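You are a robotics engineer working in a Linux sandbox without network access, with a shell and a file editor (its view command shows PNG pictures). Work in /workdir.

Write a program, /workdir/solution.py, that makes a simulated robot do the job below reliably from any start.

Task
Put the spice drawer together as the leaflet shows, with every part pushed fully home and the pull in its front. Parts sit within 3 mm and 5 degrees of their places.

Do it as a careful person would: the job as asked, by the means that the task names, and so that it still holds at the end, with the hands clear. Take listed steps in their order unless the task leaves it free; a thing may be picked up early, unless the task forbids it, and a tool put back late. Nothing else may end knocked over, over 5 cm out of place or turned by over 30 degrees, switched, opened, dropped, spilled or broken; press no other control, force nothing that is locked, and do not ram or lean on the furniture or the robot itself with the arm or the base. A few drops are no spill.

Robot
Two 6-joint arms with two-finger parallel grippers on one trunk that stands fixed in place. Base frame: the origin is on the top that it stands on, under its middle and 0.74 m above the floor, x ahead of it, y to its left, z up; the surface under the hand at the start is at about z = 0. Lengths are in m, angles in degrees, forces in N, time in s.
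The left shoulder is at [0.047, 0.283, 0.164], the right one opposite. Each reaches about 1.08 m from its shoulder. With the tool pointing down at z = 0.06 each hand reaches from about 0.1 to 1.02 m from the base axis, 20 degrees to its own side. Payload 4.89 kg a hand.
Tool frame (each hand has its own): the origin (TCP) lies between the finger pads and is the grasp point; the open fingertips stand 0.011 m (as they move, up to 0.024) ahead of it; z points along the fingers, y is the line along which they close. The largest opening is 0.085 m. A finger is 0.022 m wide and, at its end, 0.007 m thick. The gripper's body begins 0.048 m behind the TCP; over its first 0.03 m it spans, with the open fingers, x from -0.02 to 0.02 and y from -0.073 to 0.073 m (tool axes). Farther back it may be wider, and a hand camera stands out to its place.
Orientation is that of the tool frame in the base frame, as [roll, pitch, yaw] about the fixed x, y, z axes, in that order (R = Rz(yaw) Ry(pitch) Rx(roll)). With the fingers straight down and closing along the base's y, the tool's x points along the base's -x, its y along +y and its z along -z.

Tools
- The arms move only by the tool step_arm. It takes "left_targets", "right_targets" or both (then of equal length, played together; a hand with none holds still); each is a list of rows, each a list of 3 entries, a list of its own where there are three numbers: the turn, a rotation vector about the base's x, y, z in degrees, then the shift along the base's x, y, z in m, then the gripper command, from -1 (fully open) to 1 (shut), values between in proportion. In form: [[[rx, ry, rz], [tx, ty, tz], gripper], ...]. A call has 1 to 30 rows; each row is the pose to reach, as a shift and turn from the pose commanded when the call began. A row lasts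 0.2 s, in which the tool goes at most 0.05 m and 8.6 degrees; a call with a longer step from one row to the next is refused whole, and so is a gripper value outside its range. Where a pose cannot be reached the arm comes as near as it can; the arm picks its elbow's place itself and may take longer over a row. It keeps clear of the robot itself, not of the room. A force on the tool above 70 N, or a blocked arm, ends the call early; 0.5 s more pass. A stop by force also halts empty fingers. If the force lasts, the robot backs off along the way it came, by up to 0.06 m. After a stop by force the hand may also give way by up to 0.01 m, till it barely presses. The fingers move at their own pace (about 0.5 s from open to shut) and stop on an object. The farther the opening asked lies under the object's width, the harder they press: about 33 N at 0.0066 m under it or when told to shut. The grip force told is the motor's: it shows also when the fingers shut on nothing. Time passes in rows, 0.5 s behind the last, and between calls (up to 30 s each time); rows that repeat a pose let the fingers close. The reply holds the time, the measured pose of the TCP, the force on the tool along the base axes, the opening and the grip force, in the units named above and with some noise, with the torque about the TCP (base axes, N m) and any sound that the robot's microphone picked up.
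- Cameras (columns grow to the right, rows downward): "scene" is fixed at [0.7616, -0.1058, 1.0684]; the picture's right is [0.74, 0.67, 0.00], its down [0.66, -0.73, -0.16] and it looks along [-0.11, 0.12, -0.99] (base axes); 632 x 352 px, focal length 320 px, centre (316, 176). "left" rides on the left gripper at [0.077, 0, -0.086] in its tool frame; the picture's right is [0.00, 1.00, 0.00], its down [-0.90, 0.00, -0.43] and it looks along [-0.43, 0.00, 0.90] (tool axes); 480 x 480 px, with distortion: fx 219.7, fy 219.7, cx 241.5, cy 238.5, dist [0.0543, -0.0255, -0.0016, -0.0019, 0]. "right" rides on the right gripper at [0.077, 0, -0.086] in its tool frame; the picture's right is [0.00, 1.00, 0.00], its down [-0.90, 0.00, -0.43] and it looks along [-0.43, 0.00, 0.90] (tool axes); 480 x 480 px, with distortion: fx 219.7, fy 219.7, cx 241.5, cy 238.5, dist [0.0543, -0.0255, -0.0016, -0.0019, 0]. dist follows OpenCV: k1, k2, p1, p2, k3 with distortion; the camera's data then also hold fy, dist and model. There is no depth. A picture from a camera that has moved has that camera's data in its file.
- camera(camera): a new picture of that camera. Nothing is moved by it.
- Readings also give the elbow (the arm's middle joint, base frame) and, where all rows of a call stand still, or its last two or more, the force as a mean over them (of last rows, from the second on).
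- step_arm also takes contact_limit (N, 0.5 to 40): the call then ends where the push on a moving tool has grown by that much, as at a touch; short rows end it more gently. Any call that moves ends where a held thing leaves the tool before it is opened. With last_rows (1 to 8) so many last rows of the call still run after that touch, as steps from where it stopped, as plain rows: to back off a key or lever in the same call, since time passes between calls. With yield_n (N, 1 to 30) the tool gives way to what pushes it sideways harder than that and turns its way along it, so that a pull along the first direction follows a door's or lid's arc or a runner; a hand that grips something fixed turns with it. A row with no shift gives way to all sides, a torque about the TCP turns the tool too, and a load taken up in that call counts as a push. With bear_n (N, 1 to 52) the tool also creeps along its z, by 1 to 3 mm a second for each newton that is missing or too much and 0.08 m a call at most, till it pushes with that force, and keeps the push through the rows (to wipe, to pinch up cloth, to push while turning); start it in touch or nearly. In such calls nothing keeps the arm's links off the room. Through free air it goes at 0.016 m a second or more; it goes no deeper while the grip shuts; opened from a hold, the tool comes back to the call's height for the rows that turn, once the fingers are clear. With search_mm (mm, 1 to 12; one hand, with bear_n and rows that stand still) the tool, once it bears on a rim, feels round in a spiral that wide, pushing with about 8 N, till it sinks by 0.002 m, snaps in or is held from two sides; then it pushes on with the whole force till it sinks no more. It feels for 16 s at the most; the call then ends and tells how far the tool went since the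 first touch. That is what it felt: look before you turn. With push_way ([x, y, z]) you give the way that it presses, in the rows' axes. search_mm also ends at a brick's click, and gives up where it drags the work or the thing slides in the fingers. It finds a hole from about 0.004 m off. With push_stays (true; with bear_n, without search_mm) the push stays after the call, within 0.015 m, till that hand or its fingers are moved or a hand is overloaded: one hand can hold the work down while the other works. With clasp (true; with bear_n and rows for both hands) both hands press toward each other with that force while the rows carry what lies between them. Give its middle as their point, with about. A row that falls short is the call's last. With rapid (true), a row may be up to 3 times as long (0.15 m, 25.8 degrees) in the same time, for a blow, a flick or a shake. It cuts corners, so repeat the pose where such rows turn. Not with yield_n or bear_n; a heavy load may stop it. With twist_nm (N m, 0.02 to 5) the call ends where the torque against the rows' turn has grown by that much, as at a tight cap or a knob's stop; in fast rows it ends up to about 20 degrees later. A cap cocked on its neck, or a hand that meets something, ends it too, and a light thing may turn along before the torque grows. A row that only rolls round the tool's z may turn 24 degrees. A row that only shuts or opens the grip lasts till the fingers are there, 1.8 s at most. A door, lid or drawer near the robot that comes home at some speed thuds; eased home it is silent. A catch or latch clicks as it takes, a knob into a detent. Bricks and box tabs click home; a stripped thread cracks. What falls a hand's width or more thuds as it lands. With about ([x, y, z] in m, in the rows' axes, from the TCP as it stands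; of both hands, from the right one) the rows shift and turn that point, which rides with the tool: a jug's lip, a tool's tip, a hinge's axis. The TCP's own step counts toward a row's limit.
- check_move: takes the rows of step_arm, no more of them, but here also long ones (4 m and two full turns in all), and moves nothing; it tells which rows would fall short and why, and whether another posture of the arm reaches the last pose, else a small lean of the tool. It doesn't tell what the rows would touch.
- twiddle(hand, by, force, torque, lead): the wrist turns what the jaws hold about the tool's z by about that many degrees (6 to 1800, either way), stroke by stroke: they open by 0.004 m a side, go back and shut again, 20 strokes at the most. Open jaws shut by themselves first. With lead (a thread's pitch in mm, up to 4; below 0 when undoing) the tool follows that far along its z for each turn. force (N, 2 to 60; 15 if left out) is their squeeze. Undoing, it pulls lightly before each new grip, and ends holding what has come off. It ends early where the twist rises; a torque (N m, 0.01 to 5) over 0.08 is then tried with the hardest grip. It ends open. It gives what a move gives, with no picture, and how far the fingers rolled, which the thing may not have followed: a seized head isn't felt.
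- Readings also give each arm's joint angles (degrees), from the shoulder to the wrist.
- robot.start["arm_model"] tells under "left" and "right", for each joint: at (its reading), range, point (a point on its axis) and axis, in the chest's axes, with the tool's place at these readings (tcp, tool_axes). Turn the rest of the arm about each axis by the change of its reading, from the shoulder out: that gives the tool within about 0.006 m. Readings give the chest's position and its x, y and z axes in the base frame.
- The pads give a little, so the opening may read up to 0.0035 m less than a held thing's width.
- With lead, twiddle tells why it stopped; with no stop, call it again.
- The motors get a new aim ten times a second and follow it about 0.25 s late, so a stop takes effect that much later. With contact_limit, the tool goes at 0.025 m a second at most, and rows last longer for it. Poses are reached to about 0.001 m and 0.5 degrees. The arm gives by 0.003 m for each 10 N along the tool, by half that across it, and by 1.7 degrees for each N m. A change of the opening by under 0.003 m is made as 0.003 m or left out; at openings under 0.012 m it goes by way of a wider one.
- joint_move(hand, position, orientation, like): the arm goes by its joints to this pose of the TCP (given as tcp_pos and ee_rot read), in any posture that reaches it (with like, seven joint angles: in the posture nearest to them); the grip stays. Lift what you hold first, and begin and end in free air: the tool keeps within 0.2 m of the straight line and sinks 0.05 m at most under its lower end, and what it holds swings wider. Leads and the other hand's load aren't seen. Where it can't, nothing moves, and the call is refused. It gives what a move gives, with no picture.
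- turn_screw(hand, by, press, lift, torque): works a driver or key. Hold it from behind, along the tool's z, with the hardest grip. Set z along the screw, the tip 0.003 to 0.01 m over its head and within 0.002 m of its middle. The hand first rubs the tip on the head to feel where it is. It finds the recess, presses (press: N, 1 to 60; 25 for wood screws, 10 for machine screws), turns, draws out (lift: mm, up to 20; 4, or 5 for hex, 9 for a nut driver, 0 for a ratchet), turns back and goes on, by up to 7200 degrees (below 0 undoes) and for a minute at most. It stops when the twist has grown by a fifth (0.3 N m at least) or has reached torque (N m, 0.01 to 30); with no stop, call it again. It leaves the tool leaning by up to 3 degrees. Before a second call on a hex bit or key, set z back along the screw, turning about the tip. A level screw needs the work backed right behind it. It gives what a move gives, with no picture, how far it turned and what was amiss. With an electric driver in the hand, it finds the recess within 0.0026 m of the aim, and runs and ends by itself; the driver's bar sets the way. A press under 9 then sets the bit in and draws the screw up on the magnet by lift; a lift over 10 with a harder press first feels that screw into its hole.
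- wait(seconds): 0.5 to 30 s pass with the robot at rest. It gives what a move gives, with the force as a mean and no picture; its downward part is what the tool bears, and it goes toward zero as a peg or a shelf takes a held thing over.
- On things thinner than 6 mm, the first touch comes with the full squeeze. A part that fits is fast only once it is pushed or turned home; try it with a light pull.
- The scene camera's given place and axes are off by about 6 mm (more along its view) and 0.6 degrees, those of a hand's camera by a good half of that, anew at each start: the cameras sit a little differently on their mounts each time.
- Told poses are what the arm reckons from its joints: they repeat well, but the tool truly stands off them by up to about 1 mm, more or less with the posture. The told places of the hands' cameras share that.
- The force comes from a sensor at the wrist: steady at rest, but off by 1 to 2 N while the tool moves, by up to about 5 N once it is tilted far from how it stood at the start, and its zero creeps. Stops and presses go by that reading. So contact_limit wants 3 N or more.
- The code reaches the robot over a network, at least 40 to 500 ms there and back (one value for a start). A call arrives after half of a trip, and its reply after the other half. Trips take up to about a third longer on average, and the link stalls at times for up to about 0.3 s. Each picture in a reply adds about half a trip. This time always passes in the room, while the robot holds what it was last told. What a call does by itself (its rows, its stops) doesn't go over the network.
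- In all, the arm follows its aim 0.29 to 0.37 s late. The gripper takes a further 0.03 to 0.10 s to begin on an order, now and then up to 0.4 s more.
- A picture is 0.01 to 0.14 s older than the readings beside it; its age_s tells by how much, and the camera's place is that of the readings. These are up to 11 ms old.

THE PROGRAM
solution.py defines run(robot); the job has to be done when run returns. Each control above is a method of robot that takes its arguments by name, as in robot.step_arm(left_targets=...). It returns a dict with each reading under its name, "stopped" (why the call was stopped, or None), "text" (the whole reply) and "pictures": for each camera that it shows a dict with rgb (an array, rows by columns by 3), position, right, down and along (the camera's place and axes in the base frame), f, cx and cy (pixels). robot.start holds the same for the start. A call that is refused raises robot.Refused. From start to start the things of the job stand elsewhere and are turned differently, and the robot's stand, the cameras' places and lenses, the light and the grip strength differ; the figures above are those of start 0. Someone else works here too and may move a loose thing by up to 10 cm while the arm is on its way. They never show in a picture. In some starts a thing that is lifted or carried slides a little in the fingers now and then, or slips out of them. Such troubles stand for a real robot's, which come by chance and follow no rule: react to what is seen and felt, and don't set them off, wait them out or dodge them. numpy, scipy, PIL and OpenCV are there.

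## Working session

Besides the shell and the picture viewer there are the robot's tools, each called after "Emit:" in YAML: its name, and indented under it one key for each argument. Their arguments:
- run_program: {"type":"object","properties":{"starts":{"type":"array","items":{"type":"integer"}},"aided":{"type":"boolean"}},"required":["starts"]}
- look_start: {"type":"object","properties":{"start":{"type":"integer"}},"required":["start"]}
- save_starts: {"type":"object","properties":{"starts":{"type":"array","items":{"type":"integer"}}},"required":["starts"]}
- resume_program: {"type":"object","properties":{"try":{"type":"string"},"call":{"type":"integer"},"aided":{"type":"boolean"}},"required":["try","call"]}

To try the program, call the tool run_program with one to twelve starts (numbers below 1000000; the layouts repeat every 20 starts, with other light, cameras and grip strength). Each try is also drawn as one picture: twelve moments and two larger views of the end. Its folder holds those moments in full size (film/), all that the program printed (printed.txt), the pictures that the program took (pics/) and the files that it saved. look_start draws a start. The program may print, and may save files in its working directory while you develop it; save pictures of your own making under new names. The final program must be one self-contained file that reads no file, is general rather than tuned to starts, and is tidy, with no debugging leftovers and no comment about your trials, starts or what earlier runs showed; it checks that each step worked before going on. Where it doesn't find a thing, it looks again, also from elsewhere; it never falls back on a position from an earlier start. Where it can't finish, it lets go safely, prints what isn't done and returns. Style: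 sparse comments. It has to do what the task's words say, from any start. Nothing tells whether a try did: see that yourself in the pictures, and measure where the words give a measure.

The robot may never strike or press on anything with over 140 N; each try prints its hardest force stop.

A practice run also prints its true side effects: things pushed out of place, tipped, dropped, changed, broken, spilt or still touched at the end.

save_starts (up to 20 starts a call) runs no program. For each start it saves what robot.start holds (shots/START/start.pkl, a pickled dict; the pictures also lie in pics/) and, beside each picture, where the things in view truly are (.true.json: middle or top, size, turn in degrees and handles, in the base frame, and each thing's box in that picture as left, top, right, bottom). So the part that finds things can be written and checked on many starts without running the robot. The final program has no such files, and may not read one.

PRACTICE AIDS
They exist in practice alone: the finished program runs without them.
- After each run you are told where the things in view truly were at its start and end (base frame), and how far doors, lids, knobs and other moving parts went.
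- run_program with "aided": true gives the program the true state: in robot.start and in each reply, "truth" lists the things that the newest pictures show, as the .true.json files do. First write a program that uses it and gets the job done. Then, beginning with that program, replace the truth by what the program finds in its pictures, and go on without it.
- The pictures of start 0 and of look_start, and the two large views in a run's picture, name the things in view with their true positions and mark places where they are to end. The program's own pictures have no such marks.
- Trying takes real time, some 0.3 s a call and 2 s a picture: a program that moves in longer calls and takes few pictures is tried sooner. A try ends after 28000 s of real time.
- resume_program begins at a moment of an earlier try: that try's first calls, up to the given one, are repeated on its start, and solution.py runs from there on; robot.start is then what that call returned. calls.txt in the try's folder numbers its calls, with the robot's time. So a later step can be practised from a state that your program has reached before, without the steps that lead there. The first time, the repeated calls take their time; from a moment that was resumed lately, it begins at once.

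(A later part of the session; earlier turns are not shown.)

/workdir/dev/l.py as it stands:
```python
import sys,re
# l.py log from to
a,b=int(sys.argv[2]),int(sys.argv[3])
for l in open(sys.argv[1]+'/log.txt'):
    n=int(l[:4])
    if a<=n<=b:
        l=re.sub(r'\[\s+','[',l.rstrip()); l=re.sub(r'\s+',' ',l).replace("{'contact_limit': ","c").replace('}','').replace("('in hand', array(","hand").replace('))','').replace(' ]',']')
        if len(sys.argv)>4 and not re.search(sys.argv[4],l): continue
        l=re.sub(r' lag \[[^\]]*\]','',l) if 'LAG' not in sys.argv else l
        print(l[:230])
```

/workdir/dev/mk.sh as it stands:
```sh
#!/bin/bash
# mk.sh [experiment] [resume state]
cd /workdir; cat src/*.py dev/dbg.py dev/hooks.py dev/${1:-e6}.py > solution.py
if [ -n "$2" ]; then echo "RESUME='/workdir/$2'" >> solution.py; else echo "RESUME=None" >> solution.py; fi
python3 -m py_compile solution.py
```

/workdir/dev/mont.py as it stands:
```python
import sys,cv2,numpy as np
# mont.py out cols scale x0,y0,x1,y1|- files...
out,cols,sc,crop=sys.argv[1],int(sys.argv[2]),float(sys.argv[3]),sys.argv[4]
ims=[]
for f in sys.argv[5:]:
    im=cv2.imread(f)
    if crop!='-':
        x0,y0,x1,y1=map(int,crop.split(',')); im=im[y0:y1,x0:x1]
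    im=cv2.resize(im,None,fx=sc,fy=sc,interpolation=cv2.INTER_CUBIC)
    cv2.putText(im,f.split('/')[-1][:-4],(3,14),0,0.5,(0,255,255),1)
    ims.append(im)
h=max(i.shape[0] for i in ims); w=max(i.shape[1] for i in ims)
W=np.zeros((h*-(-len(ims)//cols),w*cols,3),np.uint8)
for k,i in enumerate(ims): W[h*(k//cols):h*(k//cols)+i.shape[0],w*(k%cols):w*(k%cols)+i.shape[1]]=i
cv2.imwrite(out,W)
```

```bash
cd /workdir && python3 dev/l.py runs/030_start4 241 290 . | grep -v -E "slat \[|side \[|back \[|divider \[" | cut -c1-230; cd runs/030_start4; python3 ../../dev/mont.py ../../v/a.png 2 0.65 - v004_left.jpg v004_right.jpg v005_left.jpg v005_right.jpg
```

```text
 241 513 SAVED s241
 241 513 INSTALL pull
 242 517 r 12 at [519.5 -220.1 479.9] F [0.6 -0.4 0.1] M [0.08 0.06 0.] w 0.0
 243 521 l 18 at [658.8 201.6 96.] F [1.4 0.2 -0.1] M [-0.02 0.21 -0.04] w 50.0
 244 521 look 1 pull 0.83/147
 244 521 pull [99.11 256.23 22.34 0. -0.07 4.15]
 245 523 l 1 at [659.4 202.2 85.9] F [2.3 0.2 0.1] M [0.01 0.35 -0.02] w 50.0
 246 526 l 10 c6 at [659.1 202.4 40.8] F [1.5 0.5 0.2] M [-0.04 0.23 -0.03] w 50.0
 247 527 l 1 at [659.1 202.4 40.9] F [1.2 1.1 0.4] M [-0.05 0.24 -0.05] w 26.0
 248 527 TRUE turned beech pull [649. 201. 39.] yaw 98.0 tilt 89
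 248 529 l 2 at [659.2 202. 57.3] F [1. 0.2 -0.8] M [0. 0.14 -0.03] w 26.0 part [9.96 254.3 -2.67 -0.1 -0.25 4.27]
 249 529 TRUE turned beech pull [675. -53. 41.] yaw 93.0 tilt 89
 249 532 l 13 at [685.5 -53.1 59.8] F [1.5 -0.1 0.3] M [0.04 0.28 -0.03] w 26.0 part [36.07 -0.09 0.02 0. -0.24 0.19]
 250 537 r 17 at [749. -128.1 94.] F [2. -1.4 1.1] M [0.05 0.14 0.22] w 0.0
 252 537 look 2 front 0.94/384 | right side 0.77/79 | left side 0.49/67 | first slat 0.99/46 | second slat 0.00/0 | third slat 0.00/0 | back 0.00/0 | long divider 0.39/32 | short divider 0.00/0 | pull 0.71/144
 252 537 front [72.59 1.62 9.27 -0.03 0.01 -0.05]
 252 537 pull hand[0.94, -0.76, -1.42, -0.05, -2.67, -0.17]
 253 543 r 19 at [430.9 -52.6 40.7] F [0.2 -0.4 2.] M [0.05 0.13 0.05] w 0.0
 254 545 r 6 at [440.9 -53.4 40.7] F [-0.8 -0.2 1.5] M [0. 0. 0.02] w 0.0
 256 545 look 3 front 0.83/267 | right side 0.86/130 | left side 0.93/301 | first slat 0.99/45 | second slat 0.00/0 | third slat 0.00/0 | back 0.93/59 | long divider 0.80/176 | short divider 0.95/121 | pull 0.60/112
 256 545 front [72.96 1.68 9.27 -0.04 -0.08 -0.03]
 256 545 pull hand[0.92, -0.72, -1.27, -0.04, -2.7 , -0.16]
 257 545 TRUE turned beech pull [654. -53. 42.] yaw 94.0 tilt 91
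 257 549 l 6 at [665.2 -52.7 60.2] F [1.6 0.1 0.6] M [0.02 0.26 -0.02] w 26.0 part [15.24 0.33 0.56 0.28 -0.27 0.03]
 258 549 TRUE turned beech pull [634. -52. 41.] yaw 90.0 tilt 90
 258 552 l 10 c15 at [645. -52.3 59.8] F [1.1 -0.4 -2.1] M [0.08 0.13 -0.03] w 25.7 part [-4.77 0.78 0.02 0.37 -0.87 0.04] stopped in row 10 (left hand): the force on the tool changed by as much as was asked; the commanded pose no
 260 552 look 4 front 0.81/285 | right side 0.82/224 | left side 0.82/390 | first slat 0.59/95 | second slat 0.97/44 | third slat 0.00/0 | back 0.96/57 | long divider 0.73/204 | short divider 0.76/187
 260 552 front [68.23 3.02 9.24 -0.03 -0.05 -0.02]
 261 556 l 1 at [644.7 -53.2 59.6] F [0.8 0. 0.1] M [0.03 0.14 -0.02] w 36.4
 262 557 l 4 at [644.1 -53. 130.] F [1.8 -0.8 -0.4] M [0.11 0.28 0.] w 36.4
 263 558 r 2 at [428.7 -53.1 40.8] F [0.6 0. 2.] M [-0.01 0.2 0.01] w 0.0
 264 560 l 1 at [641. -53. 150.2] F [1.3 0.5 0.5] M [-0.04 0.23 -0.04] w 36.4
 266 565 l 14 at [519.5 220.2 479.4] F [1.2 -0.2 -0.2] M [0.05 0.21 -0.05] w 36.4
 267 566 r 3 at [389.8 -52.9 149.4] F [-0.1 0.4 1.6] M [-0.06 0.08 -0.01] w 0.0
 269 572 r 20 at [744.3 -126.9 93.8] F [1.9 -1.5 0.7] M [0.09 0.16 0.21] w 0.0
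 271 572 look 5 front 0.92/430 | right side 0.96/284 | left side 0.94/212 | first slat 0.52/61 | second slat 0.06/31 | third slat 0.00/0 | back 0.96/40 | long divider 0.98/67 | short divider 0.00/0 | pull 0.68/162
 271 572 front [67.53 2.88 9.12 -0.06 0.04 0.15]
 271 572 pull [0.69 -0.73 -0.09 -0. 0.11 -0.21]
 272 578 r 14 at [519.3 -220.3 479.9] F [0. -0.3 1.2] M [0.06 -0.01 -0.02] w 0.0
```

View /workdir/v/a.png

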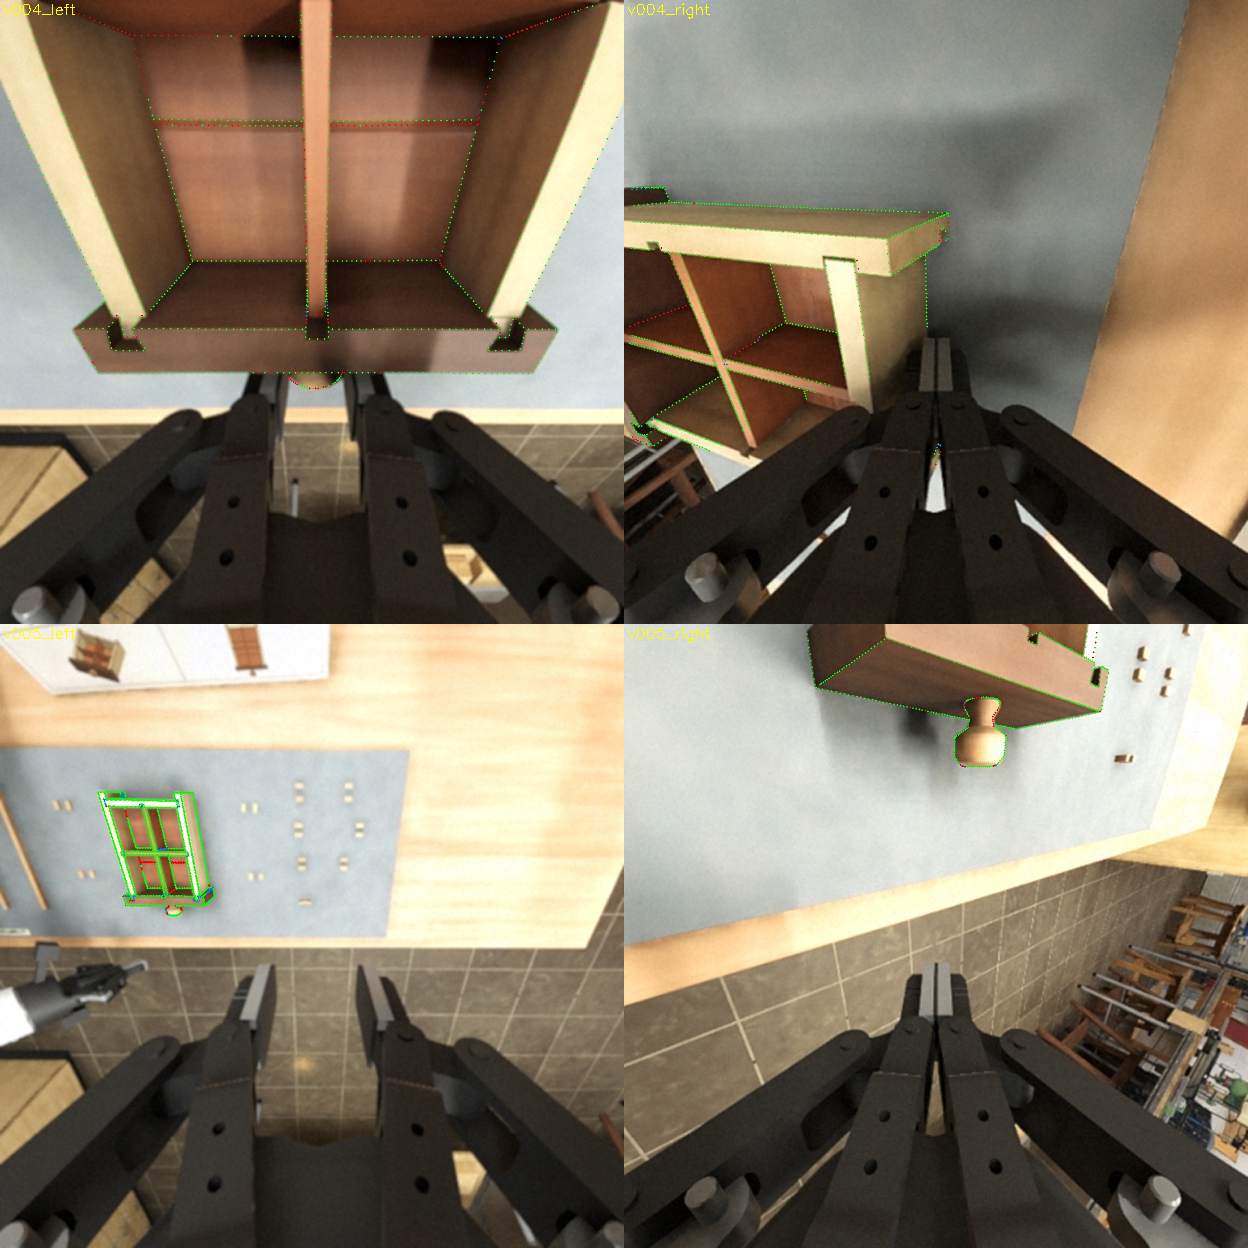

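```bash
cd /workdir && dev/mk.sh e6
```

```text
(no output)
```

Emit:
run_program:
  starts: [40,41,42,43,45,46,47,48]
  aided: true

```text
start 40: the program ran to its end; ended at 502 s after 253 calls; force stops 0; side effects: none; picture: runs/031_start40/film.png
truly, at the start (base frame, m): left drawer side middle [0.521, -0.115, 0.035], turned 90.0 degrees; right drawer side middle [0.521, 0.205, 0.035], turned 90.0 degrees; cedar bottom slat middle [0.455, -0.255, 0.021], turned 93.0 degrees; cedar bottom slat middle [0.54, -0.255, 0.021], turned 88.0 degrees; cedar bottom slat middle [0.625, -0.255, 0.021], turned 92.0 degrees; ash drawer back middle [0.44, 0.335, 0.035], turned 90.0 degrees; long cherry divider middle [0.5, 0.345, 0.027], turned 90.0 degrees; short cherry divider middle [0.56, 0.335, 0.027], turned 90.0 degrees; turned beech pull middle [0.649, 0.301, 0.022], turned 90.0 degrees; walnut drawer front middle [0.614, 0.045, 0.038], turned 90.0 degrees; spice drawer kit board middle [0.55, 0.045, 0.011], turned 90.0 degrees; spice drawer leaflet middle [0.231, 0.133, 0.133], turned 81.0 degrees
truly, at the end (base frame, m): left drawer side middle [0.524, -0.01, 0.035], turned 91.0 degrees; right drawer side middle [0.527, 0.106, 0.035], turned 89.0 degrees; cedar bottom slat middle [0.484, 0.047, 0.017], turned 89.0 degrees; cedar bottom slat middle [0.58, 0.048, 0.017], turned 89.0 degrees; cedar bottom slat middle [0.532, 0.047, 0.017], turned 89.0 degrees; ash drawer back middle [0.454, 0.047, 0.035], turned 89.0 degrees; long cherry divider middle [0.532, 0.048, 0.038], turned 0.0 degrees; short cherry divider middle [0.532, 0.048, 0.038], turned -91.0 degrees; turned beech pull middle [0.631, 0.047, 0.04], turned 89.0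 degrees
done

start 41: the program ran to its end; ended at 457 s after 243 calls; force stops 0; side effects: none; picture: runs/031_start41/film.png
truly, at the start (base frame, m): left drawer side middle [0.521, -0.115, 0.035], turned 90.0 degrees; right drawer side middle [0.521, 0.205, 0.035], turned 90.0 degrees; cedar bottom slat middle [0.455, -0.255, 0.021], turned 93.0 degrees; cedar bottom slat middle [0.54, -0.255, 0.021], turned 88.0 degrees; cedar bottom slat middle [0.625, -0.255, 0.021], turned 92.0 degrees; ash drawer back middle [0.44, 0.335, 0.035], turned 90.0 degrees; long cherry divider middle [0.5, 0.345, 0.027], turned 90.0 degrees; short cherry divider middle [0.56, 0.335, 0.027], turned 90.0 degrees; turned beech pull middle [0.649, 0.301, 0.022], turned 90.0 degrees; walnut drawer front middle [0.614, 0.045, 0.038], turned 90.0 degrees; spice drawer kit board middle [0.55, 0.045, 0.011], turned 90.0 degrees
truly, at the end (base frame, m): left drawer side middle [0.535, -0.014, 0.035], turned 93.0 degrees; right drawer side middle [0.534, 0.104, 0.035], turned 90.0 degrees; cedar bottom slat middle [0.493, 0.042, 0.015], turned 91.0 degrees; cedar bottom slat middle [0.589, 0.046, 0.017], turned 91.0 degrees; cedar bottom slat middle [0.541, 0.045, 0.017], turned 91.0 degrees; ash drawer back middle [0.463, 0.043, 0.035], turned 91.0 degrees; long cherry divider middle [0.541, 0.045, 0.038], turned 2.0 degrees; short cherry divider middle [0.561, 0.333, 0.027], turned 90.0 degrees; turned beech pull middle [0.649, 0.301, 0.022], turned 94.0 degrees; walnut drawer front middle [0.622, 0.047, 0.038], turned 91.0 degrees; spice drawer kit board middle [0.55, 0.045, 0.011], turned 90.0 degrees; spice drawer leaflet middle [0.202, 0.047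, 0.133], turned 91.0 degrees
 242   457 TROUBLE the short divider slipped out of the fingers

start 42: the program ran to its end; ended at 552 s after 280 calls; force stops 0; side effects: none; picture: runs/031_start42/film.png
truly, at the start (base frame, m): left drawer side middle [0.521, -0.165, 0.035], turned 90.0 degrees; right drawer side middle [0.521, 0.155, 0.035], turned 90.0 degrees; cedar bottom slat middle [0.455, -0.305, 0.021], turned 93.0 degrees; cedar bottom slat middle [0.54, -0.305, 0.021], turned 88.0 degrees; cedar bottom slat middle [0.625, -0.305, 0.021], turned 92.0 degrees; ash drawer back middle [0.44, 0.285, 0.035], turned 90.0 degrees; long cherry divider middle [0.5, 0.295, 0.027], turned 90.0 degrees; short cherry divider middle [0.56, 0.285, 0.027], turned 90.0 degrees; turned beech pull middle [0.649, 0.251, 0.022], turned 90.0 degrees; walnut drawer front middle [0.614, -0.005, 0.038], turned 90.0 degrees; spice drawer kit board middle [0.55, -0.005, 0.011], turned 90.0 degrees
truly, at the end (base frame, m): left drawer side middle [0.535, -0.062, 0.035], turned 92.0 degrees; right drawer side middle [0.533, 0.054, 0.035], turned 91.0 degrees; cedar bottom slat middle [0.492, -0.004, 0.017], turned -89.0 degrees; cedar bottom slat middle [0.588, -0.003, 0.017], turned -89.0 degrees; cedar bottom slat middle [0.54, -0.004, 0.017], turned -89.0 degrees; ash drawer back middle [0.463, -0.007, 0.035], turned 91.0 degrees; long cherry divider middle [0.54, -0.005, 0.038], turned 2.0 degrees; short cherry divider middle [0.54, -0.004, 0.038], turned 91.0 degrees; turned beech pull middle [0.639, -0.002, 0.04], turned 92.0 degrees
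done

start 43: the program ran to its end; ended at 127 s after 51 calls; force stops 0; side effects: none; picture: runs/031_start43/film.png
truly, at the start (base frame, m): left drawer side middle [0.521, -0.115, 0.035], turned 90.0 degrees; right drawer side middle [0.521, 0.205, 0.035], turned 90.0 degrees; cedar bottom slat middle [0.455, -0.255, 0.021], turned 93.0 degrees; cedar bottom slat middle [0.54, -0.255, 0.021], turned 88.0 degrees; cedar bottom slat middle [0.625, -0.255, 0.021], turned 92.0 degrees; ash drawer back middle [0.44, 0.335, 0.035], turned 90.0 degrees; long cherry divider middle [0.5, 0.345, 0.027], turned 90.0 degrees; short cherry divider middle [0.56, 0.335, 0.027], turned 90.0 degrees; turned beech pull middle [0.649, 0.301, 0.022], turned 90.0 degrees; walnut drawer front middle [0.614, 0.045, 0.038], turned 90.0 degrees; spice drawer kit board middle [0.55, 0.045, 0.011], turned 90.0 degrees
truly, at the end (base frame, m): left drawer side middle [0.526, -0.115, 0.035], turned 90.0 degrees; right drawer side middle [0.526, 0.102, 0.035], turned 89.0 degrees; cedar bottom slat middle [0.455, -0.255, 0.021], turned 93.0 degrees; cedar bottom slat middle [0.54, -0.255, 0.021], turned 88.0 degrees; cedar bottom slat middle [0.625, -0.255, 0.021], turned 92.0 degrees; ash drawer back middle [0.44, 0.335, 0.035], turned 90.0 degrees; long cherry divider middle [0.5, 0.345, 0.027], turned 90.0 degrees; short cherry divider middle [0.56, 0.335, 0.027], turned 90.0 degrees; turned beech pull middle [0.649, 0.301, 0.022], turned 91.0 degrees; walnut drawer front middle [0.614, 0.044, 0.038], turned 90.0 degrees; spice drawer kit board middle [0.55, 0.045, 0.011], turned 90.0 degrees; spice drawer leaflet middle [0.217, 0.027, 0.133], turned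 76.0 degrees
  50   126 TROUBLE the left side slipped out of the fingers

start 45: the program ran to its end; ended at 503 s after 244 calls; force stops 0; side effects: none; picture: runs/031_start45/film.png
truly, at the start (base frame, m): left drawer side middle [0.471, -0.215, 0.035], turned 90.0 degrees; right drawer side middle [0.471, 0.105, 0.035], turned 90.0 degrees; cedar bottom slat middle [0.405, -0.355, 0.021], turned 93.0 degrees; cedar bottom slat middle [0.49, -0.355, 0.021], turned 88.0 degrees; cedar bottom slat middle [0.575, -0.355, 0.021], turned 92.0 degrees; ash drawer back middle [0.39, 0.235, 0.035], turned 90.0 degrees; long cherry divider middle [0.45, 0.245, 0.027], turned 90.0 degrees; short cherry divider middle [0.51, 0.235, 0.027], turned 90.0 degrees; turned beech pull middle [0.599, 0.201, 0.022], turned 90.0 degrees; walnut drawer front middle [0.564, -0.055, 0.038], turned 90.0 degrees; spice drawer kit board middle [0.5, -0.055, 0.011], turned 90.0 degrees; spice drawer leaflet middle [0.188, 0.008, 0.133], turned 87.0 degrees
truly, at the end (base frame, m): left drawer side middle [0.477, -0.114, 0.035], turned 92.0 degrees; right drawer side middle [0.475, 0.002, 0.035], turned 91.0 degrees; cedar bottom slat middle [0.483, -0.056, 0.017], turned -88.0 degrees; cedar bottom slat middle [0.531, -0.055, 0.017], turned -88.0 degrees; cedar bottom slat middle [0.435, -0.057, 0.017], turned -88.0 degrees; ash drawer back middle [0.405, -0.058, 0.035], turned 91.0 degrees; long cherry divider middle [0.482, -0.056, 0.038], turned -179.0 degrees; short cherry divider middle [0.482, -0.056, 0.038], turned 92.0 degrees; turned beech pull middle [0.581, -0.053, 0.04], turned 93.0 degrees
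done

start 46: the program ran to its end; ended at 140 s after 59 calls; force stops 0; side effects: drawer right is still touched; picture: runs/031_start46/film.png
truly, at the start (base frame, m): left drawer side middle [0.52, -0.137, 0.035], turned 135.0 degrees; right drawer side middle [0.294, 0.089, 0.035], turned 135.0 degrees; cedar bottom slat middle [0.573, -0.283, 0.021], turned 138.0 degrees; cedar bottom slat middle [0.633, -0.223, 0.021], turned 133.0 degrees; cedar bottom slat middle [0.693, -0.163, 0.021], turned 137.0 degrees; ash drawer back middle [0.145, 0.124, 0.035], turned 135.0 degrees; long cherry divider middle [0.18, 0.173, 0.027], turned 135.0 degrees; short cherry divider middle [0.23, 0.209, 0.027], turned 135.0 degrees; turned beech pull middle [0.317, 0.248, 0.022], turned 135.0 degrees; walnut drawer front middle [0.473, 0.042, 0.038], turned 135.0 degrees; spice drawer kit board middle [0.428, -0.004, 0.011], turned 135.0 degrees; spice drawer leaflet middle [0.207, -0.239, 0.133], turned 126.0 degrees
truly, at the end (base frame, m): left drawer side middle [0.52, -0.137, 0.035], turned 135.0 degrees; right drawer side middle [0.371, 0.019, 0.089], turned 135.0 degrees; cedar bottom slat middle [0.633, -0.223, 0.021], turned 133.0 degrees; cedar bottom slat middle [0.693, -0.163, 0.021], turned 137.0 degrees; ash drawer back middle [0.145, 0.124, 0.035], turned 135.0 degrees; long cherry divider middle [0.18, 0.173, 0.027], turned 135.0 degrees; short cherry divider middle [0.23, 0.209, 0.027], turned 135.0 degrees; turned beech pull middle [0.317, 0.248, 0.022], turned 136.0 degrees; walnut drawer front middle [0.474, 0.042, 0.038], turned 135.0 degrees; spice drawer kit board middle [0.428, -0.004, 0.011], turned 135.0 degrees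; spice drawer leaflet middle [0.207, -0.239, 0.133], turned 126.0 degrees
  58   138 TROUBLE the right side does not go in

start 47: the program ran to its end; ended at 106 s after 41 calls; force stops 0; side effects: drawer right is still touched; picture: runs/031_start47/film.png
truly, at the start (base frame, m): left drawer side middle [0.521, -0.115, 0.035], turned 90.0 degrees; right drawer side middle [0.521, 0.205, 0.035], turned 90.0 degrees; cedar bottom slat middle [0.455, -0.255, 0.021], turned 93.0 degrees; cedar bottom slat middle [0.54, -0.255, 0.021], turned 88.0 degrees; cedar bottom slat middle [0.625, -0.255, 0.021], turned 92.0 degrees; ash drawer back middle [0.44, 0.335, 0.035], turned 90.0 degrees; long cherry divider middle [0.5, 0.345, 0.027], turned 90.0 degrees; short cherry divider middle [0.56, 0.335, 0.027], turned 90.0 degrees; turned beech pull middle [0.649, 0.301, 0.022], turned 90.0 degrees; walnut drawer front middle [0.614, 0.045, 0.038], turned 90.0 degrees; spice drawer kit board middle [0.55, 0.045, 0.011], turned 90.0 degrees; spice drawer leaflet middle [0.235, 0.114, 0.133], turned 85.0 degrees
truly, at the end (base frame, m): left drawer side middle [0.521, -0.115, 0.035], turned 90.0 degrees; right drawer side middle [0.536, 0.102, 0.072], turned 89.0 degrees; cedar bottom slat middle [0.455, -0.255, 0.021], turned 93.0 degrees; cedar bottom slat middle [0.54, -0.255, 0.021], turned 88.0 degrees; ash drawer back middle [0.44, 0.335, 0.035], turned 90.0 degrees; long cherry divider middle [0.5, 0.345, 0.027], turned 90.0 degrees; short cherry divider middle [0.56, 0.335, 0.027], turned 90.0 degrees; turned beech pull middle [0.65, 0.301, 0.022], turned 91.0 degrees; walnut drawer front middle [0.617, 0.042, 0.038], turned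 89.0 degrees; spice drawer kit board middle [0.55, 0.045, 0.011], turned 90.0 degrees; spice drawer leaflet middle [0.235, 0.114, 0.133], turned 85.0 degrees
  40   104 TROUBLE the right side is not held as it should be

start 48: the program ran to its end; ended at 515 s after 227 calls; force stops 0; side effects: drawer cross is still touched; picture: runs/031_start48/film.png
truly, at the start (base frame, m): left drawer side middle [0.521, -0.115, 0.035], turned 90.0 degrees; right drawer side middle [0.521, 0.205, 0.035], turned 90.0 degrees; cedar bottom slat middle [0.455, -0.255, 0.021], turned 93.0 degrees; cedar bottom slat middle [0.54, -0.255, 0.021], turned 88.0 degrees; cedar bottom slat middle [0.625, -0.255, 0.021], turned 92.0 degrees; ash drawer back middle [0.44, 0.335, 0.035], turned 90.0 degrees; long cherry divider middle [0.5, 0.345, 0.027], turned 90.0 degrees; short cherry divider middle [0.56, 0.335, 0.027], turned 90.0 degrees; turned beech pull middle [0.649, 0.301, 0.022], turned 90.0 degrees; walnut drawer front middle [0.614, 0.045, 0.038], turned 90.0 degrees; spice drawer kit board middle [0.55, 0.045, 0.011], turned 90.0 degrees
truly, at the end (base frame, m): left drawer side middle [0.531, -0.013, 0.035], turned 90.0 degrees; right drawer side middle [0.533, 0.103, 0.035], turned 89.0 degrees; cedar bottom slat middle [0.539, 0.045, 0.017], turned 89.0 degrees; cedar bottom slat middle [0.587, 0.044, 0.017], turned 89.0 degrees; cedar bottom slat middle [0.491, 0.045, 0.017], turned 89.0 degrees; ash drawer back middle [0.461, 0.046, 0.035], turned 89.0 degrees; long cherry divider middle [0.539, 0.045, 0.038], turned -1.0 degrees; short cherry divider middle [0.538, 0.044, 0.073], turned -91.0 degrees; turned beech pull middle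 [0.649, 0.301, 0.022], turned 94.0 degrees; spice drawer kit board middle [0.55, 0.045, 0.011], turned 90.0 degrees; walnut drawer front middle [0.621, 0.044, 0.038], turned 89.0 degrees; spice drawer leaflet middle [0.208, -0.018, 0.133], turned 101.0 degrees
 226   512 TROUBLE the short divider does not go in
```

```bash
cd /workdir; echo 43; python3 dev/l.py runs/031_start43 38 60 . | grep -v -E "front \[|search" | cut -c1-260; echo 47;  python3 dev/l.py runs/031_start47 20 60 . | grep -v -E "search" | cut -c1-230
```

```text
43
 38 108 l 6 at [567.4 101.3 51.1] F [0.1 0.3 1.4] M [-0.05 -0.13 0.01] w 10.0 part [-0.01 -0.84 -0.31 -0.26 0.56 -0.49]
 39 109 l 1 at [566.4 102. 51.4] F [-0.1 0.2 0.6] M [-0.03 -0.01 0.01] w 20.0
 40 111 l 5 at [567.3 101.6 111.3] F [-0.7 0.2 -0.4] M [-0.04 -0.1 0.] w 20.0
 42 111 look 11 front 0.95/625 | right side 0.93/512
 42 111 right side [0.34 -0.06 -0.1 0.2 -0.05 -0.12]
 42 111 SAVED s042
 42 111 INSTALL left side
 43 115 l 11 at [519.7 220.3 480.4] F [-0.7 -0.2 -0.1] M [0.02 -0.09 0.] w 20.0
 44 118 r 12 at [561.8 -116.4 105.9] F [-0.4 0.1 0.4] M [0. -0.04 0.01] w 34.0
 45 118 look 12 left side 0.97/197
 45 118 left side [54.59 -160.53 9.2 -0.11 -0.03 0.]
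 46 119 r 1 at [561.9 -116.2 97.] F [-0.1 0.2 0.3] M [-0.03 0.01 0.01] w 34.0
 47 122 r 10 c6 at [562. -116.2 51.6] F [-0.5 0. 0.3] M [0. -0.06 0.01] w 34.0
 48 124 r 1 at [562. -116. 51.6] F [0. 0.6 0.6] M [0.11 0. 0.02] w 10.0
 49 124 TRUE left drawer side [521. -116. 51.] yaw 90.0 tilt 0
 49 125 r 2 at [561.8 -116.1 67.2] F [-0.1 0.2 -1.] M [-0.01 -0.03 -0.01] w 10.0 part [-3.43 -102.43 15.66 -0.2 0.02 0.47]
 50 126 TROUBLE the left side slipped out of the fingers
 50 126 r 7 at [563. -84.8 150.5] F [-0.2 -0.1 0.] M [0.02 -0.03 0.01] w 0.0 stopped in row 5 (right hand): the held thing left the tool; the commanded pose is now the measured one
 50 126 SAVED s050
47
 20 54 r 10 at [561.8 -22.1 150.1] F [-0.3 -0.1 -0.5] M [0. -0.02 -0.08] w 85.3
 22 58 r 17 at [552.3 -82. 174.5] F [0.3 0.5 0.2] M [-0.08 0.05 0.] w 85.3
 23 58 board [550.54 46.26 -0.06 0.04 -0.01 0.14] leaflet [232.82 114.19 0. 0. 0. -5.76] [array([-1.92, 3.83, -0.06, -0.06, 0.21, 0.01]), array([-0.08, -2.06, 0.51, -0.28, 0.18, -0.15])]
 23 58 SAVED s023
 23 58 INSTALL right side
 24 79 r 14 at [520. -219.6 479.8] F [-0.1 0.6 -0.6] M [-0.09 -0.02 0.01] w 85.3
 25 83 l 15 at [561.1 205.7 106.4] F [0.2 -0.3 0.4] M [0.01 0.04 0.04] w 34.3
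 26 83 look 9 right side 0.96/197
 26 83 right side [54.37 159.71 9.22 -0.09 0.03 -0.02]
 27 84 l 1 at [561.3 205.8 96.] F [0.4 -0.1 0.2] M [-0.01 0.06 0.02] w 34.3
 28 87 l 10 c6 at [561.1 206.3 50.8] F [0.3 0. 0.3] M [-0.03 0.04 0.03] w 34.3
 29 88 l 1 at [561.1 206.3 50.8] F [0.1 -0.4 0.1] M [-0.02 0.04 0.04] w 9.9
 30 90 l 2 at [560.7 205.9 67.] F [0.4 0. -0.9] M [-0.02 0.03 0.02] w 9.9 part [-5.34 101.82 16.7 -0.03 -0.04 -0.08]
 31 90 TRUE right drawer side [529. 105. 84.] yaw 90.0 tilt 7
 31 92 l 7 at [566.3 104.5 120.3] F [-0.9 0.7 5.5] M [0.06 -0.15 0.07] w 9.9 part [0.33 0.42 70.22 0.37 -0.44 -0.38]
 32 96 r 17 at [650.8 32. 117.2] F [0.4 -0.4 -0.6] M [0.03 0.06 -0.04] w 0.0
 34 96 look 10 front 0.61/576 | right side 0.62/447
 34 96 front [67.58 -0.22 9.19 -0.16 0.13 -0.66]
 34 96 right side hand[-0.4 , 1.06, 11.8 , -0.29, -7.99, -0.22]
 35 100 l 5 at [572.2 101. 119.6] F [-2.2 2. 5.2] M [0.11 -0.24 0.09] w 9.9 part [-0.01 -0.82 57.02 0.68 0.04 0.]
 36 100 TRUE right drawer side [534. 102. 76.] yaw 89.0 tilt 13
 36 101 l 5 c5 at [572.4 101.5 114.1] F [-1.2 1.5 4.8] M [0.07 -0.2 0.05] w 9.9 part [0.2 -0.39 51.52 0.58 0.04 0.02]
 37 101 TRUE right drawer side [537. 102. 65.] yaw 89.0 tilt 21
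 37 103 l 13 c12 at [572.2 101.1 106.3] F [-0.2 -0.8 1.] M [0.01 -0.09 -0.02] w 9.9 part [-0.16 -0.99 43.57 0.48 0.24 -0.17] stopped in row 5 (left hand): the force on the tool changed by as much as was asked; the commanded pose n
 38 104 l 3 at [572.2 101.6 113.] F [0.1 -0.5 -0.7] M [0.06 -0.01 -0.02] w 9.9 part [-0.28 -0.44 50.19 0.48 0.34 -0.07]
 40 104 look 11 front 0.93/512 | right side 0.44/481
 40 104 front [67.84 -3.02 9.05 -0.04 -0.04 -1.27]
 40 104 right side hand[-0.27, 0.96, 16.61, -0.07, -24.8 , -0.25]
 40 104 TROUBLE the right side is not held as it should be
 40 104 SAVED s040
```

```bash
cd /workdir && echo 46;  python3 dev/l.py runs/031_start46 20 60 . | grep -v -E "search" | cut -c1-200
```

```text
46
 21 58 r 17 at [522.3 -101.4 174.6] F [-0.9 0.5 -0.3] M [-0.07 -0.13 0.] w 85.1
 22 58 board [428.63 -3.2 -0.05 -0.07 0. 45.23] leaflet [206.33 -243.42 0. 0. 0. 34.87] [array([-2.79, 2.21, 3.09, -0.21, 0.09, -0.41]), array([2.71, -1.99, -10.01, -0.09, -0.07, -0.21])]
 22 58 SAVED s022
 22 58 INSTALL right side
 23 87 r 20 at [520. -220. 480.] F [-0.5 0.3 0.1] M [-0.01 -0.06 -0.01] w 85.1
 24 92 l 16 at [323. 118.1 106.4] F [0.1 0.6 0.6] M [-0.09 0.01 -0.01] w 34.4
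 25 92 look 9 right side 0.99/199
 25 92 right side [54.45 160.46 9.18 -0.09 -0.07 -0.02]
 26 93 l 1 at [323.1 118.2 95.8] F [0.2 0. 0.4] M [0. 0.02 0.01] w 34.4
 27 96 l 10 c6 at [323.4 117.9 51.3] F [-0.3 0.3 0.3] M [-0.04 -0.04 -0.01] w 34.4
 28 97 l 1 at [323.4 117.9 51.2] F [-0.4 1.1 0.5] M [-0.08 -0.02 -0.04] w 10.1
 29 97 TRUE right drawer side [294. 88. 51.] yaw 135.0 tilt 0
 29 99 l 2 at [323.1 117.9 66.8] F [0.3 0.6 -0.9] M [-0.07 0. -0.01] w 10.1 part [-5. 103.36 15.96 -0.22 -0.21 -0.]
 30 99 TRUE right drawer side [371. 19. 103.] yaw 135.0 tilt 0
 30 101 l 7 at [399.7 48.2 119.1] F [-0.2 0.7 -1.] M [-0.09 -0.05 -0.01] w 10.1 part [-0.78 -0.16 67.85 -0.22 0.19 -0.]
 31 106 r 17 at [510.3 58. 117.] F [1. 2.7 3.8] M [-0.51 -0.18 0.29] w 0.0
 33 106 look 10 front 0.92/551 | right side 0.92/363
 33 106 front [64.79 -0.24 8.94 -0.04 -0.08 -0.04]
 33 106 right side hand[0.16, 0.45, 0.67, -0.07, -0.44, -0.12]
 34 106 TRUE right drawer side [371. 20. 92.] yaw 135.0 tilt 1
 34 110 l 7 at [399.6 48.8 108.9] F [-0.6 0.3 6.6] M [0.12 -0.16 0.] w 10.1 part [0.3 -0.48 58.32 -0.34 -0.66 -0.22]
 35 111 l 5 c5 at [399.6 48.6 107.7] F [-0.2 0.3 -0.4] M [-0.03 -0.06 0.] w 10.1 part [0.37 -0.62 57.35 -0.34 -0.96 -0.22] stopped in row 3 (left hand): the force on the tool changed by as much as was
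 36 113 l 3 at [399.4 49. 115.8] F [-0.2 0.4 -0.8] M [-0.05 -0.04 -0.03] w 10.1 part [0.53 -0.21 65.45 -0.34 -0.96 -0.22]
 38 113 look 11 front 0.91/550 | right side 0.94/369
 38 113 front [65.02 -0.32 8.97 -0.04 -0.11 -0.14]
 38 113 right side hand[0.71, 0.42, 0.7 , -0.19, -2.67, -0.22]
 39 116 l 5 at [401. 49.9 108.6] F [-0.2 0.1 0.1] M [-0.02 -0.04 -0.02] w 10.1 part [0.93 -0.43 58.01 -0.04 -0.56 -0.03]
 40 117 l 5 c5 at [401. 49.8 108.6] F [-0.3 0. 0.8] M [-0.01 -0.05 -0.02] w 10.1 part [0.86 -0.5 58.01 -0.04 -0.56 -0.03] stopped in row 2 (left hand): the force on the tool changed by as much as was 
 41 119 l 3 at [400.9 49.9 115.9] F [0.1 0.2 -0.8] M [-0.01 -0.01 -0.01] w 10.1 part [0.8 -0.36 65.24 -0.04 -0.46 -0.03]
 43 119 look 12 front 0.92/542 | right side 0.95/371
 43 119 front [64.93 -0.36 9.02 -0.07 -0.03 -0.11]
 43 119 right side hand[0.8 , 0.49, 0.68, -0.27, -2.63, -0.24]
 44 122 l 5 at [401. 49.8 109.1] F [-0.2 0.4 0.] M [-0.05 -0.05 0.01] w 10.1 part [0.67 -0.84 58.34 -0.2 -0.28 -0.52]
 45 124 l 5 c5 at [401. 49.8 109.] F [-0.3 0.3 1.2] M [-0.03 -0.04 -0.01] w 10.1 part [0.67 -0.84 58.24 -0.2 -0.28 -0.52] stopped in row 2 (left hand): the force on the tool changed by as much as was 
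 46 125 l 3 at [400.7 49.9 115.6] F [0.1 0.4 -0.9] M [-0.05 -0.01 -0.02] w 10.1 part [0.52 -0.57 64.84 -0.2 -0.28 -0.52]
 48 125 look 13 front 0.92/538 | right side 0.95/372
 48 125 front [64.7 -0.3 9.01 -0.05 -0.03 -0.12]
 48 125 right side hand[0.75, 0.48, 0.66, -0.33, -2.63, -0.25]
 49 129 l 6 at [400.5 48.6 107.8] F [0.2 0.7 -0.2] M [-0.08 0.01 0.] w 10.1 part [-0.04 -0.66 57.57 0.12 -0.61 -0.03]
 50 130 l 5 c5 at [400.3 48.6 103.3] F [0.1 0.4 -0.4] M [-0.05 0. -0.01] w 10.1 part [-0.18 -0.52 53.07 0.12 -0.61 -0.03]
 51 132 l 13 c12 at [400.5 48.3 101.1] F [-0.7 0.1 -0.5] M [-0.03 -0.11 0.] w 10.1 part [-0.11 -0.72 51.02 0.12 -0.81 0.17] stopped in row 3 (left hand): the force on the tool changed by as much as wa
 52 133 l 3 at [400.4 48.5 108.9] F [0.1 0.6 -0.8] M [-0.07 0.01 -0.02] w 10.1 part [-0.18 -0.16 58.68 0.62 -0.61 0.15]
 54 133 look 14 front 0.92/525 | right side 0.96/372
 54 133 front [64.92 -0.3 9. -0.04 -0.05 -0.18]
 54 133 right side hand[1.5 , 0.48, 0.54, -0.31, -4.87, -0.3]
 55 137 l 15 c12 at [400.9 48.5 100.3] F [-0.3 0.7 -0.5] M [-0.12 -0.06 0.] w 10.1 part [0.08 -1.21 51.4 0.26 -2.22 -0.01] stopped in row 5 (left hand): the force on the tool changed by as much as was
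 56 138 l 3 at [400.9 48.8 107.2] F [-0.1 0.9 -1.] M [-0.12 -0.04 0.] w 10.1 part [0.3 -1.01 58.3 0.26 -2.22 -0.01]
 58 138 look 15 front 0.90/510 | right side 0.96/377
 58 138 front [65.2 -0.44 9.04 -0.05 -0.06 -0.24]
 58 138 right side hand[1.83, 0.53, 0.73, -0.3 , -5.86, -0.37]
 58 138 TROUBLE the right side does not go in
 58 138 SAVED s058
```

```bash
cd /workdir/runs/031_start47 && python3 ../../dev/mont.py ../../v/a.png 2 0.65 - v010_left.jpg v010_right.jpg v011_left.jpg v011_right.jpg; cd /workdir; python3 dev/l.py runs/031_start48 190 230 . | grep -v -E "slat \[|side \[|front \[|search" | cut -c1-200
```

```text
 190 452 l 18 at [559.7 314.2 96.5] F [-0.3 0. 0.5] M [0. -0.06 0.03] w 30.0
 191 452 look 36 short divider 0.82/246
 191 452 short divider [10.11 301.36 8.97 -0.14 0.14 179.51]
 192 454 l 1 at [560.5 324.8 86.2] F [0.3 0.1 0.5] M [0.01 0.02 0.01] w 30.0
 193 457 l 10 c6 at [560.6 325. 40.7] F [-0.2 -0.6 0.7] M [0.1 -0.02 0.01] w 30.0
 194 458 l 1 at [560.4 325. 40.6] F [-1.4 -0.4 1.] M [0.08 -0.07 0.05] w 6.0
 195 458 TRUE short cherry divider [560. 335. 43.] yaw 89.0 tilt 0
 195 460 l 2 at [560.2 325.2 57.] F [-0.5 0.4 0.1] M [-0.06 -0.08 -0.02] w 6.0 part [17.32 301.41 5.13 0.33 -0.15 -179.77]
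 196 460 TRUE short cherry divider [538. 58. 95.] yaw -91.0 tilt 0
 196 466 l 29 at [538.3 68.5 107.9] F [-0.4 0.1 0.4] M [-0.01 -0.06 0.] w 6.0 part [1.18 -0.21 55.91 -0.13 -0.1 -0.07]
 197 470 r 15 at [655. -55.9 119.1] F [1.5 -0.1 1.9] M [-0.18 0.13 0.16] w 0.0
 199 470 look 37 front 0.90/448 | right side 0.91/468 | left side 0.95/178 | first slat 0.71/59 | second slat 0.44/23 | third slat 0.20/24 | back 0.90/102 | long divider 0.96/329 | short divider 0.76/
 199 470 back [0.36 -0.26 -0.01 -0.02 0. -0.36]
 199 470 long divider [-0.28 0.18 0.08 -0.01 0.06 0.18]
 199 470 short divider hand[11.13, 0.59, -1.21, 0.03, -0.19, 0.05]
 200 470 TRUE short cherry divider [539. 45. 80.] yaw -91.0 tilt 1
 200 475 l 8 at [539. 56.2 93.9] F [-0.6 0.8 0.2] M [-0.11 -0.09 0.] w 6.0 part [-0.16 -0.12 43.05 -0.01 0.31 -0.36]
 201 477 l 5 c5 at [539.3 56.3 88.] F [-0.2 0.4 -0.1] M [-0.05 -0.04 0.02] w 6.0 part [0.09 -0.01 37.15 -0.01 0.41 -0.36]
 202 477 TRUE short cherry divider [539. 45. 66.] yaw -91.0 tilt 0
 202 480 l 8 at [539.4 55.8 79.2] F [-5.4 3. 19.8] M [-0.06 -0.01 -0.02] w 6.0 part [0.32 -0.68 28.41 -0.31 0.22 -0.36]
 203 482 l 5 c5 at [539.5 55.8 79.3] F [-0.9 0.1 2.5] M [0.03 -0.12 0.02] w 6.0 part [0.42 -0.67 28.51 -0.31 0.22 -0.36] stopped in row 3 (left hand): the force on the tool changed by as much as was a
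 204 483 l 3 at [539.3 56. 86.6] F [-0.3 -0.2 -0.3] M [0.04 -0.05 -0.01] w 6.0 part [0.21 -0.48 35.81 -0.31 0.22 -0.36]
 206 483 look 38 front 0.90/428 | right side 0.84/422 | left side 0.96/158 | first slat 0.55/47 | second slat 0.81/23 | third slat 0.13/22 | back 0.91/106 | long divider 0.89/318 | short divider 0.75/
 206 483 back [-0.02 -0.32 -0. 0. -0.02 -0.45]
 206 483 long divider [-0.38 0.25 0.07 -0.03 0.21 0.21]
 206 483 short divider hand[11.15, 0.62, -1.08, -0.15, -0.01, 0.04]
 207 488 l 5 at [539.2 56. 79.1] F [-0.3 -0.3 0.5] M [0.07 -0.01 0.] w 6.0 part [0.18 -0.53 28.54 -1.08 -0.55 -0.43]
 208 489 l 5 c5 at [539.2 55.9 79.1] F [-0.2 -0.1 1.3] M [0.04 -0.05 0.] w 6.0 part [0.18 -0.69 28.56 -1.18 -0.55 -0.43] stopped in row 3 (left hand): the force on the tool changed by as much as was a
 209 491 l 3 at [539.4 56.2 86.8] F [-0.2 -0.1 -0.7] M [0.03 -0.05 -0.01] w 6.0 part [0.36 -0.32 36.24 -1.08 -0.55 -0.43]
 211 491 look 39 front 0.91/435 | right side 0.83/422 | left side 0.98/163 | first slat 0.54/42 | second slat 0.00/0 | third slat 0.18/22 | back 0.90/104 | long divider 0.90/317 | short divider 0.87/1
 211 491 back [-0.12 -0.41 -0.01 0.01 -0.01 -0.46]
 211 491 long divider [-0.39 0.18 0.08 -0.04 0.23 0.14]
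 211 491 short divider hand[11.19, 0.63, -1.03, -0.11, 0.22, 0.06]
 212 495 l 5 at [539. 56.1 80.] F [-0.9 0.3 0.4] M [-0.04 -0.13 0.02] w 6.0 part [-0.04 -0.48 29.13 -1.11 -0.97 -0.47]
 213 496 l 5 c5 at [539. 56.1 79.7] F [-0.1 0.2 0.8] M [-0.01 -0.03 0.03] w 6.0 part [-0.04 -0.48 28.83 -1.11 -0.97 -0.47] stopped in row 3 (left hand): the force on the tool changed by as much as was
 214 498 l 3 at [539.1 55.8 86.6] F [-0.2 0.4 0.1] M [-0.05 -0.04 -0.01] w 6.0 part [0.05 -0.77 35.73 -1.11 -0.97 -0.47]
 216 498 look 40 front 0.91/450 | right side 0.83/425 | left side 0.98/178 | first slat 0.60/41 | second slat 0.00/0 | third slat 0.09/22 | back 0.93/104 | long divider 0.92/317 | short divider 0.90/1
 216 498 back [-0.16 -0.66 -0.01 0.02 -0.02 -0.41]
 216 498 long divider [-0.55 0.24 0.09 -0.05 0.23 0.27]
 216 498 short divider hand[11.22, 0.63, -1.05, -0.07, 0.33, 0.08]
 217 502 l 5 at [538.6 54.9 79.9] F [0.1 1.2 0.7] M [-0.04 -0.05 0.02] w 6.0 part [-0.39 -1.07 28.98 -0.41 -1.05 -0.39]
 218 504 l 5 c5 at [538.7 54.9 79.7] F [-0.4 0.6 2.] M [-0.03 -0.08 0.01] w 6.0 part [-0.31 -1.07 28.78 -0.41 -1.05 -0.49] stopped in row 3 (left hand): the force on the tool changed by as much as was
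 219 505 l 3 at [538.9 55. 86.9] F [0.1 0.7 -0.4] M [-0.09 0. -0.02] w 6.0 part [-0.1 -0.96 35.98 -0.41 -1.05 -0.39]
 221 505 look 41 front 0.92/449 | right side 0.83/420 | left side 0.98/177 | first slat 0.70/38 | second slat 0.87/3 | third slat 0.04/22 | back 0.91/102 | long divider 0.94/316 | short divider 0.90/2
 221 505 back [-0.18 -0.49 -0.02 -0. -0.01 -0.43]
 221 505 long divider [-0.62 -0.01 0.12 -0.05 0.24 0.19]
 221 505 short divider hand[11.26, 0.62, -1.02, -0.09, 0.54, 0.07]
 222 509 l 5 at [538.8 55.2 79.9] F [0.2 0.1 0.4] M [0.02 0.03 0.01] w 6.0 part [-0.3 -0.88 28.9 -0.72 -1. -0.4]
 223 511 l 5 c5 at [538.8 55.2 79.5] F [0.1 -0.1 1.6] M [0.04 -0.01 0.02] w 6.0 part [-0.3 -0.88 28.5 -0.72 -1. -0.4] stopped in row 3 (left hand): the force on the tool changed by as much as was aske
 224 512 l 3 at [538.7 55.2 86.6] F [-0.1 0.7 0.3] M [-0.09 -0.02 -0.01] w 6.0 part [-0.42 -0.88 35.6 -0.72 -1. -0.4]
 226 512 look 42 front 0.91/444 | right side 0.83/420 | left side 0.98/171 | first slat 0.75/37 | second slat 0.91/5 | third slat 0.09/22 | back 0.91/102 | long divider 0.91/316 | short divider 0.89/1
 226 512 back [-0.25 -0.53 -0.02 0.01 -0.02 -0.44]
 226 512 long divider [-0.66 0.04 0.1 -0.06 0.25 0.2]
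 226 512 short divider hand[11.23, 0.62, -0.92, -0.13, 0.59, 0.09]
 226 512 TROUBLE the short divider does not go in
 226 512 SAVED s226
```

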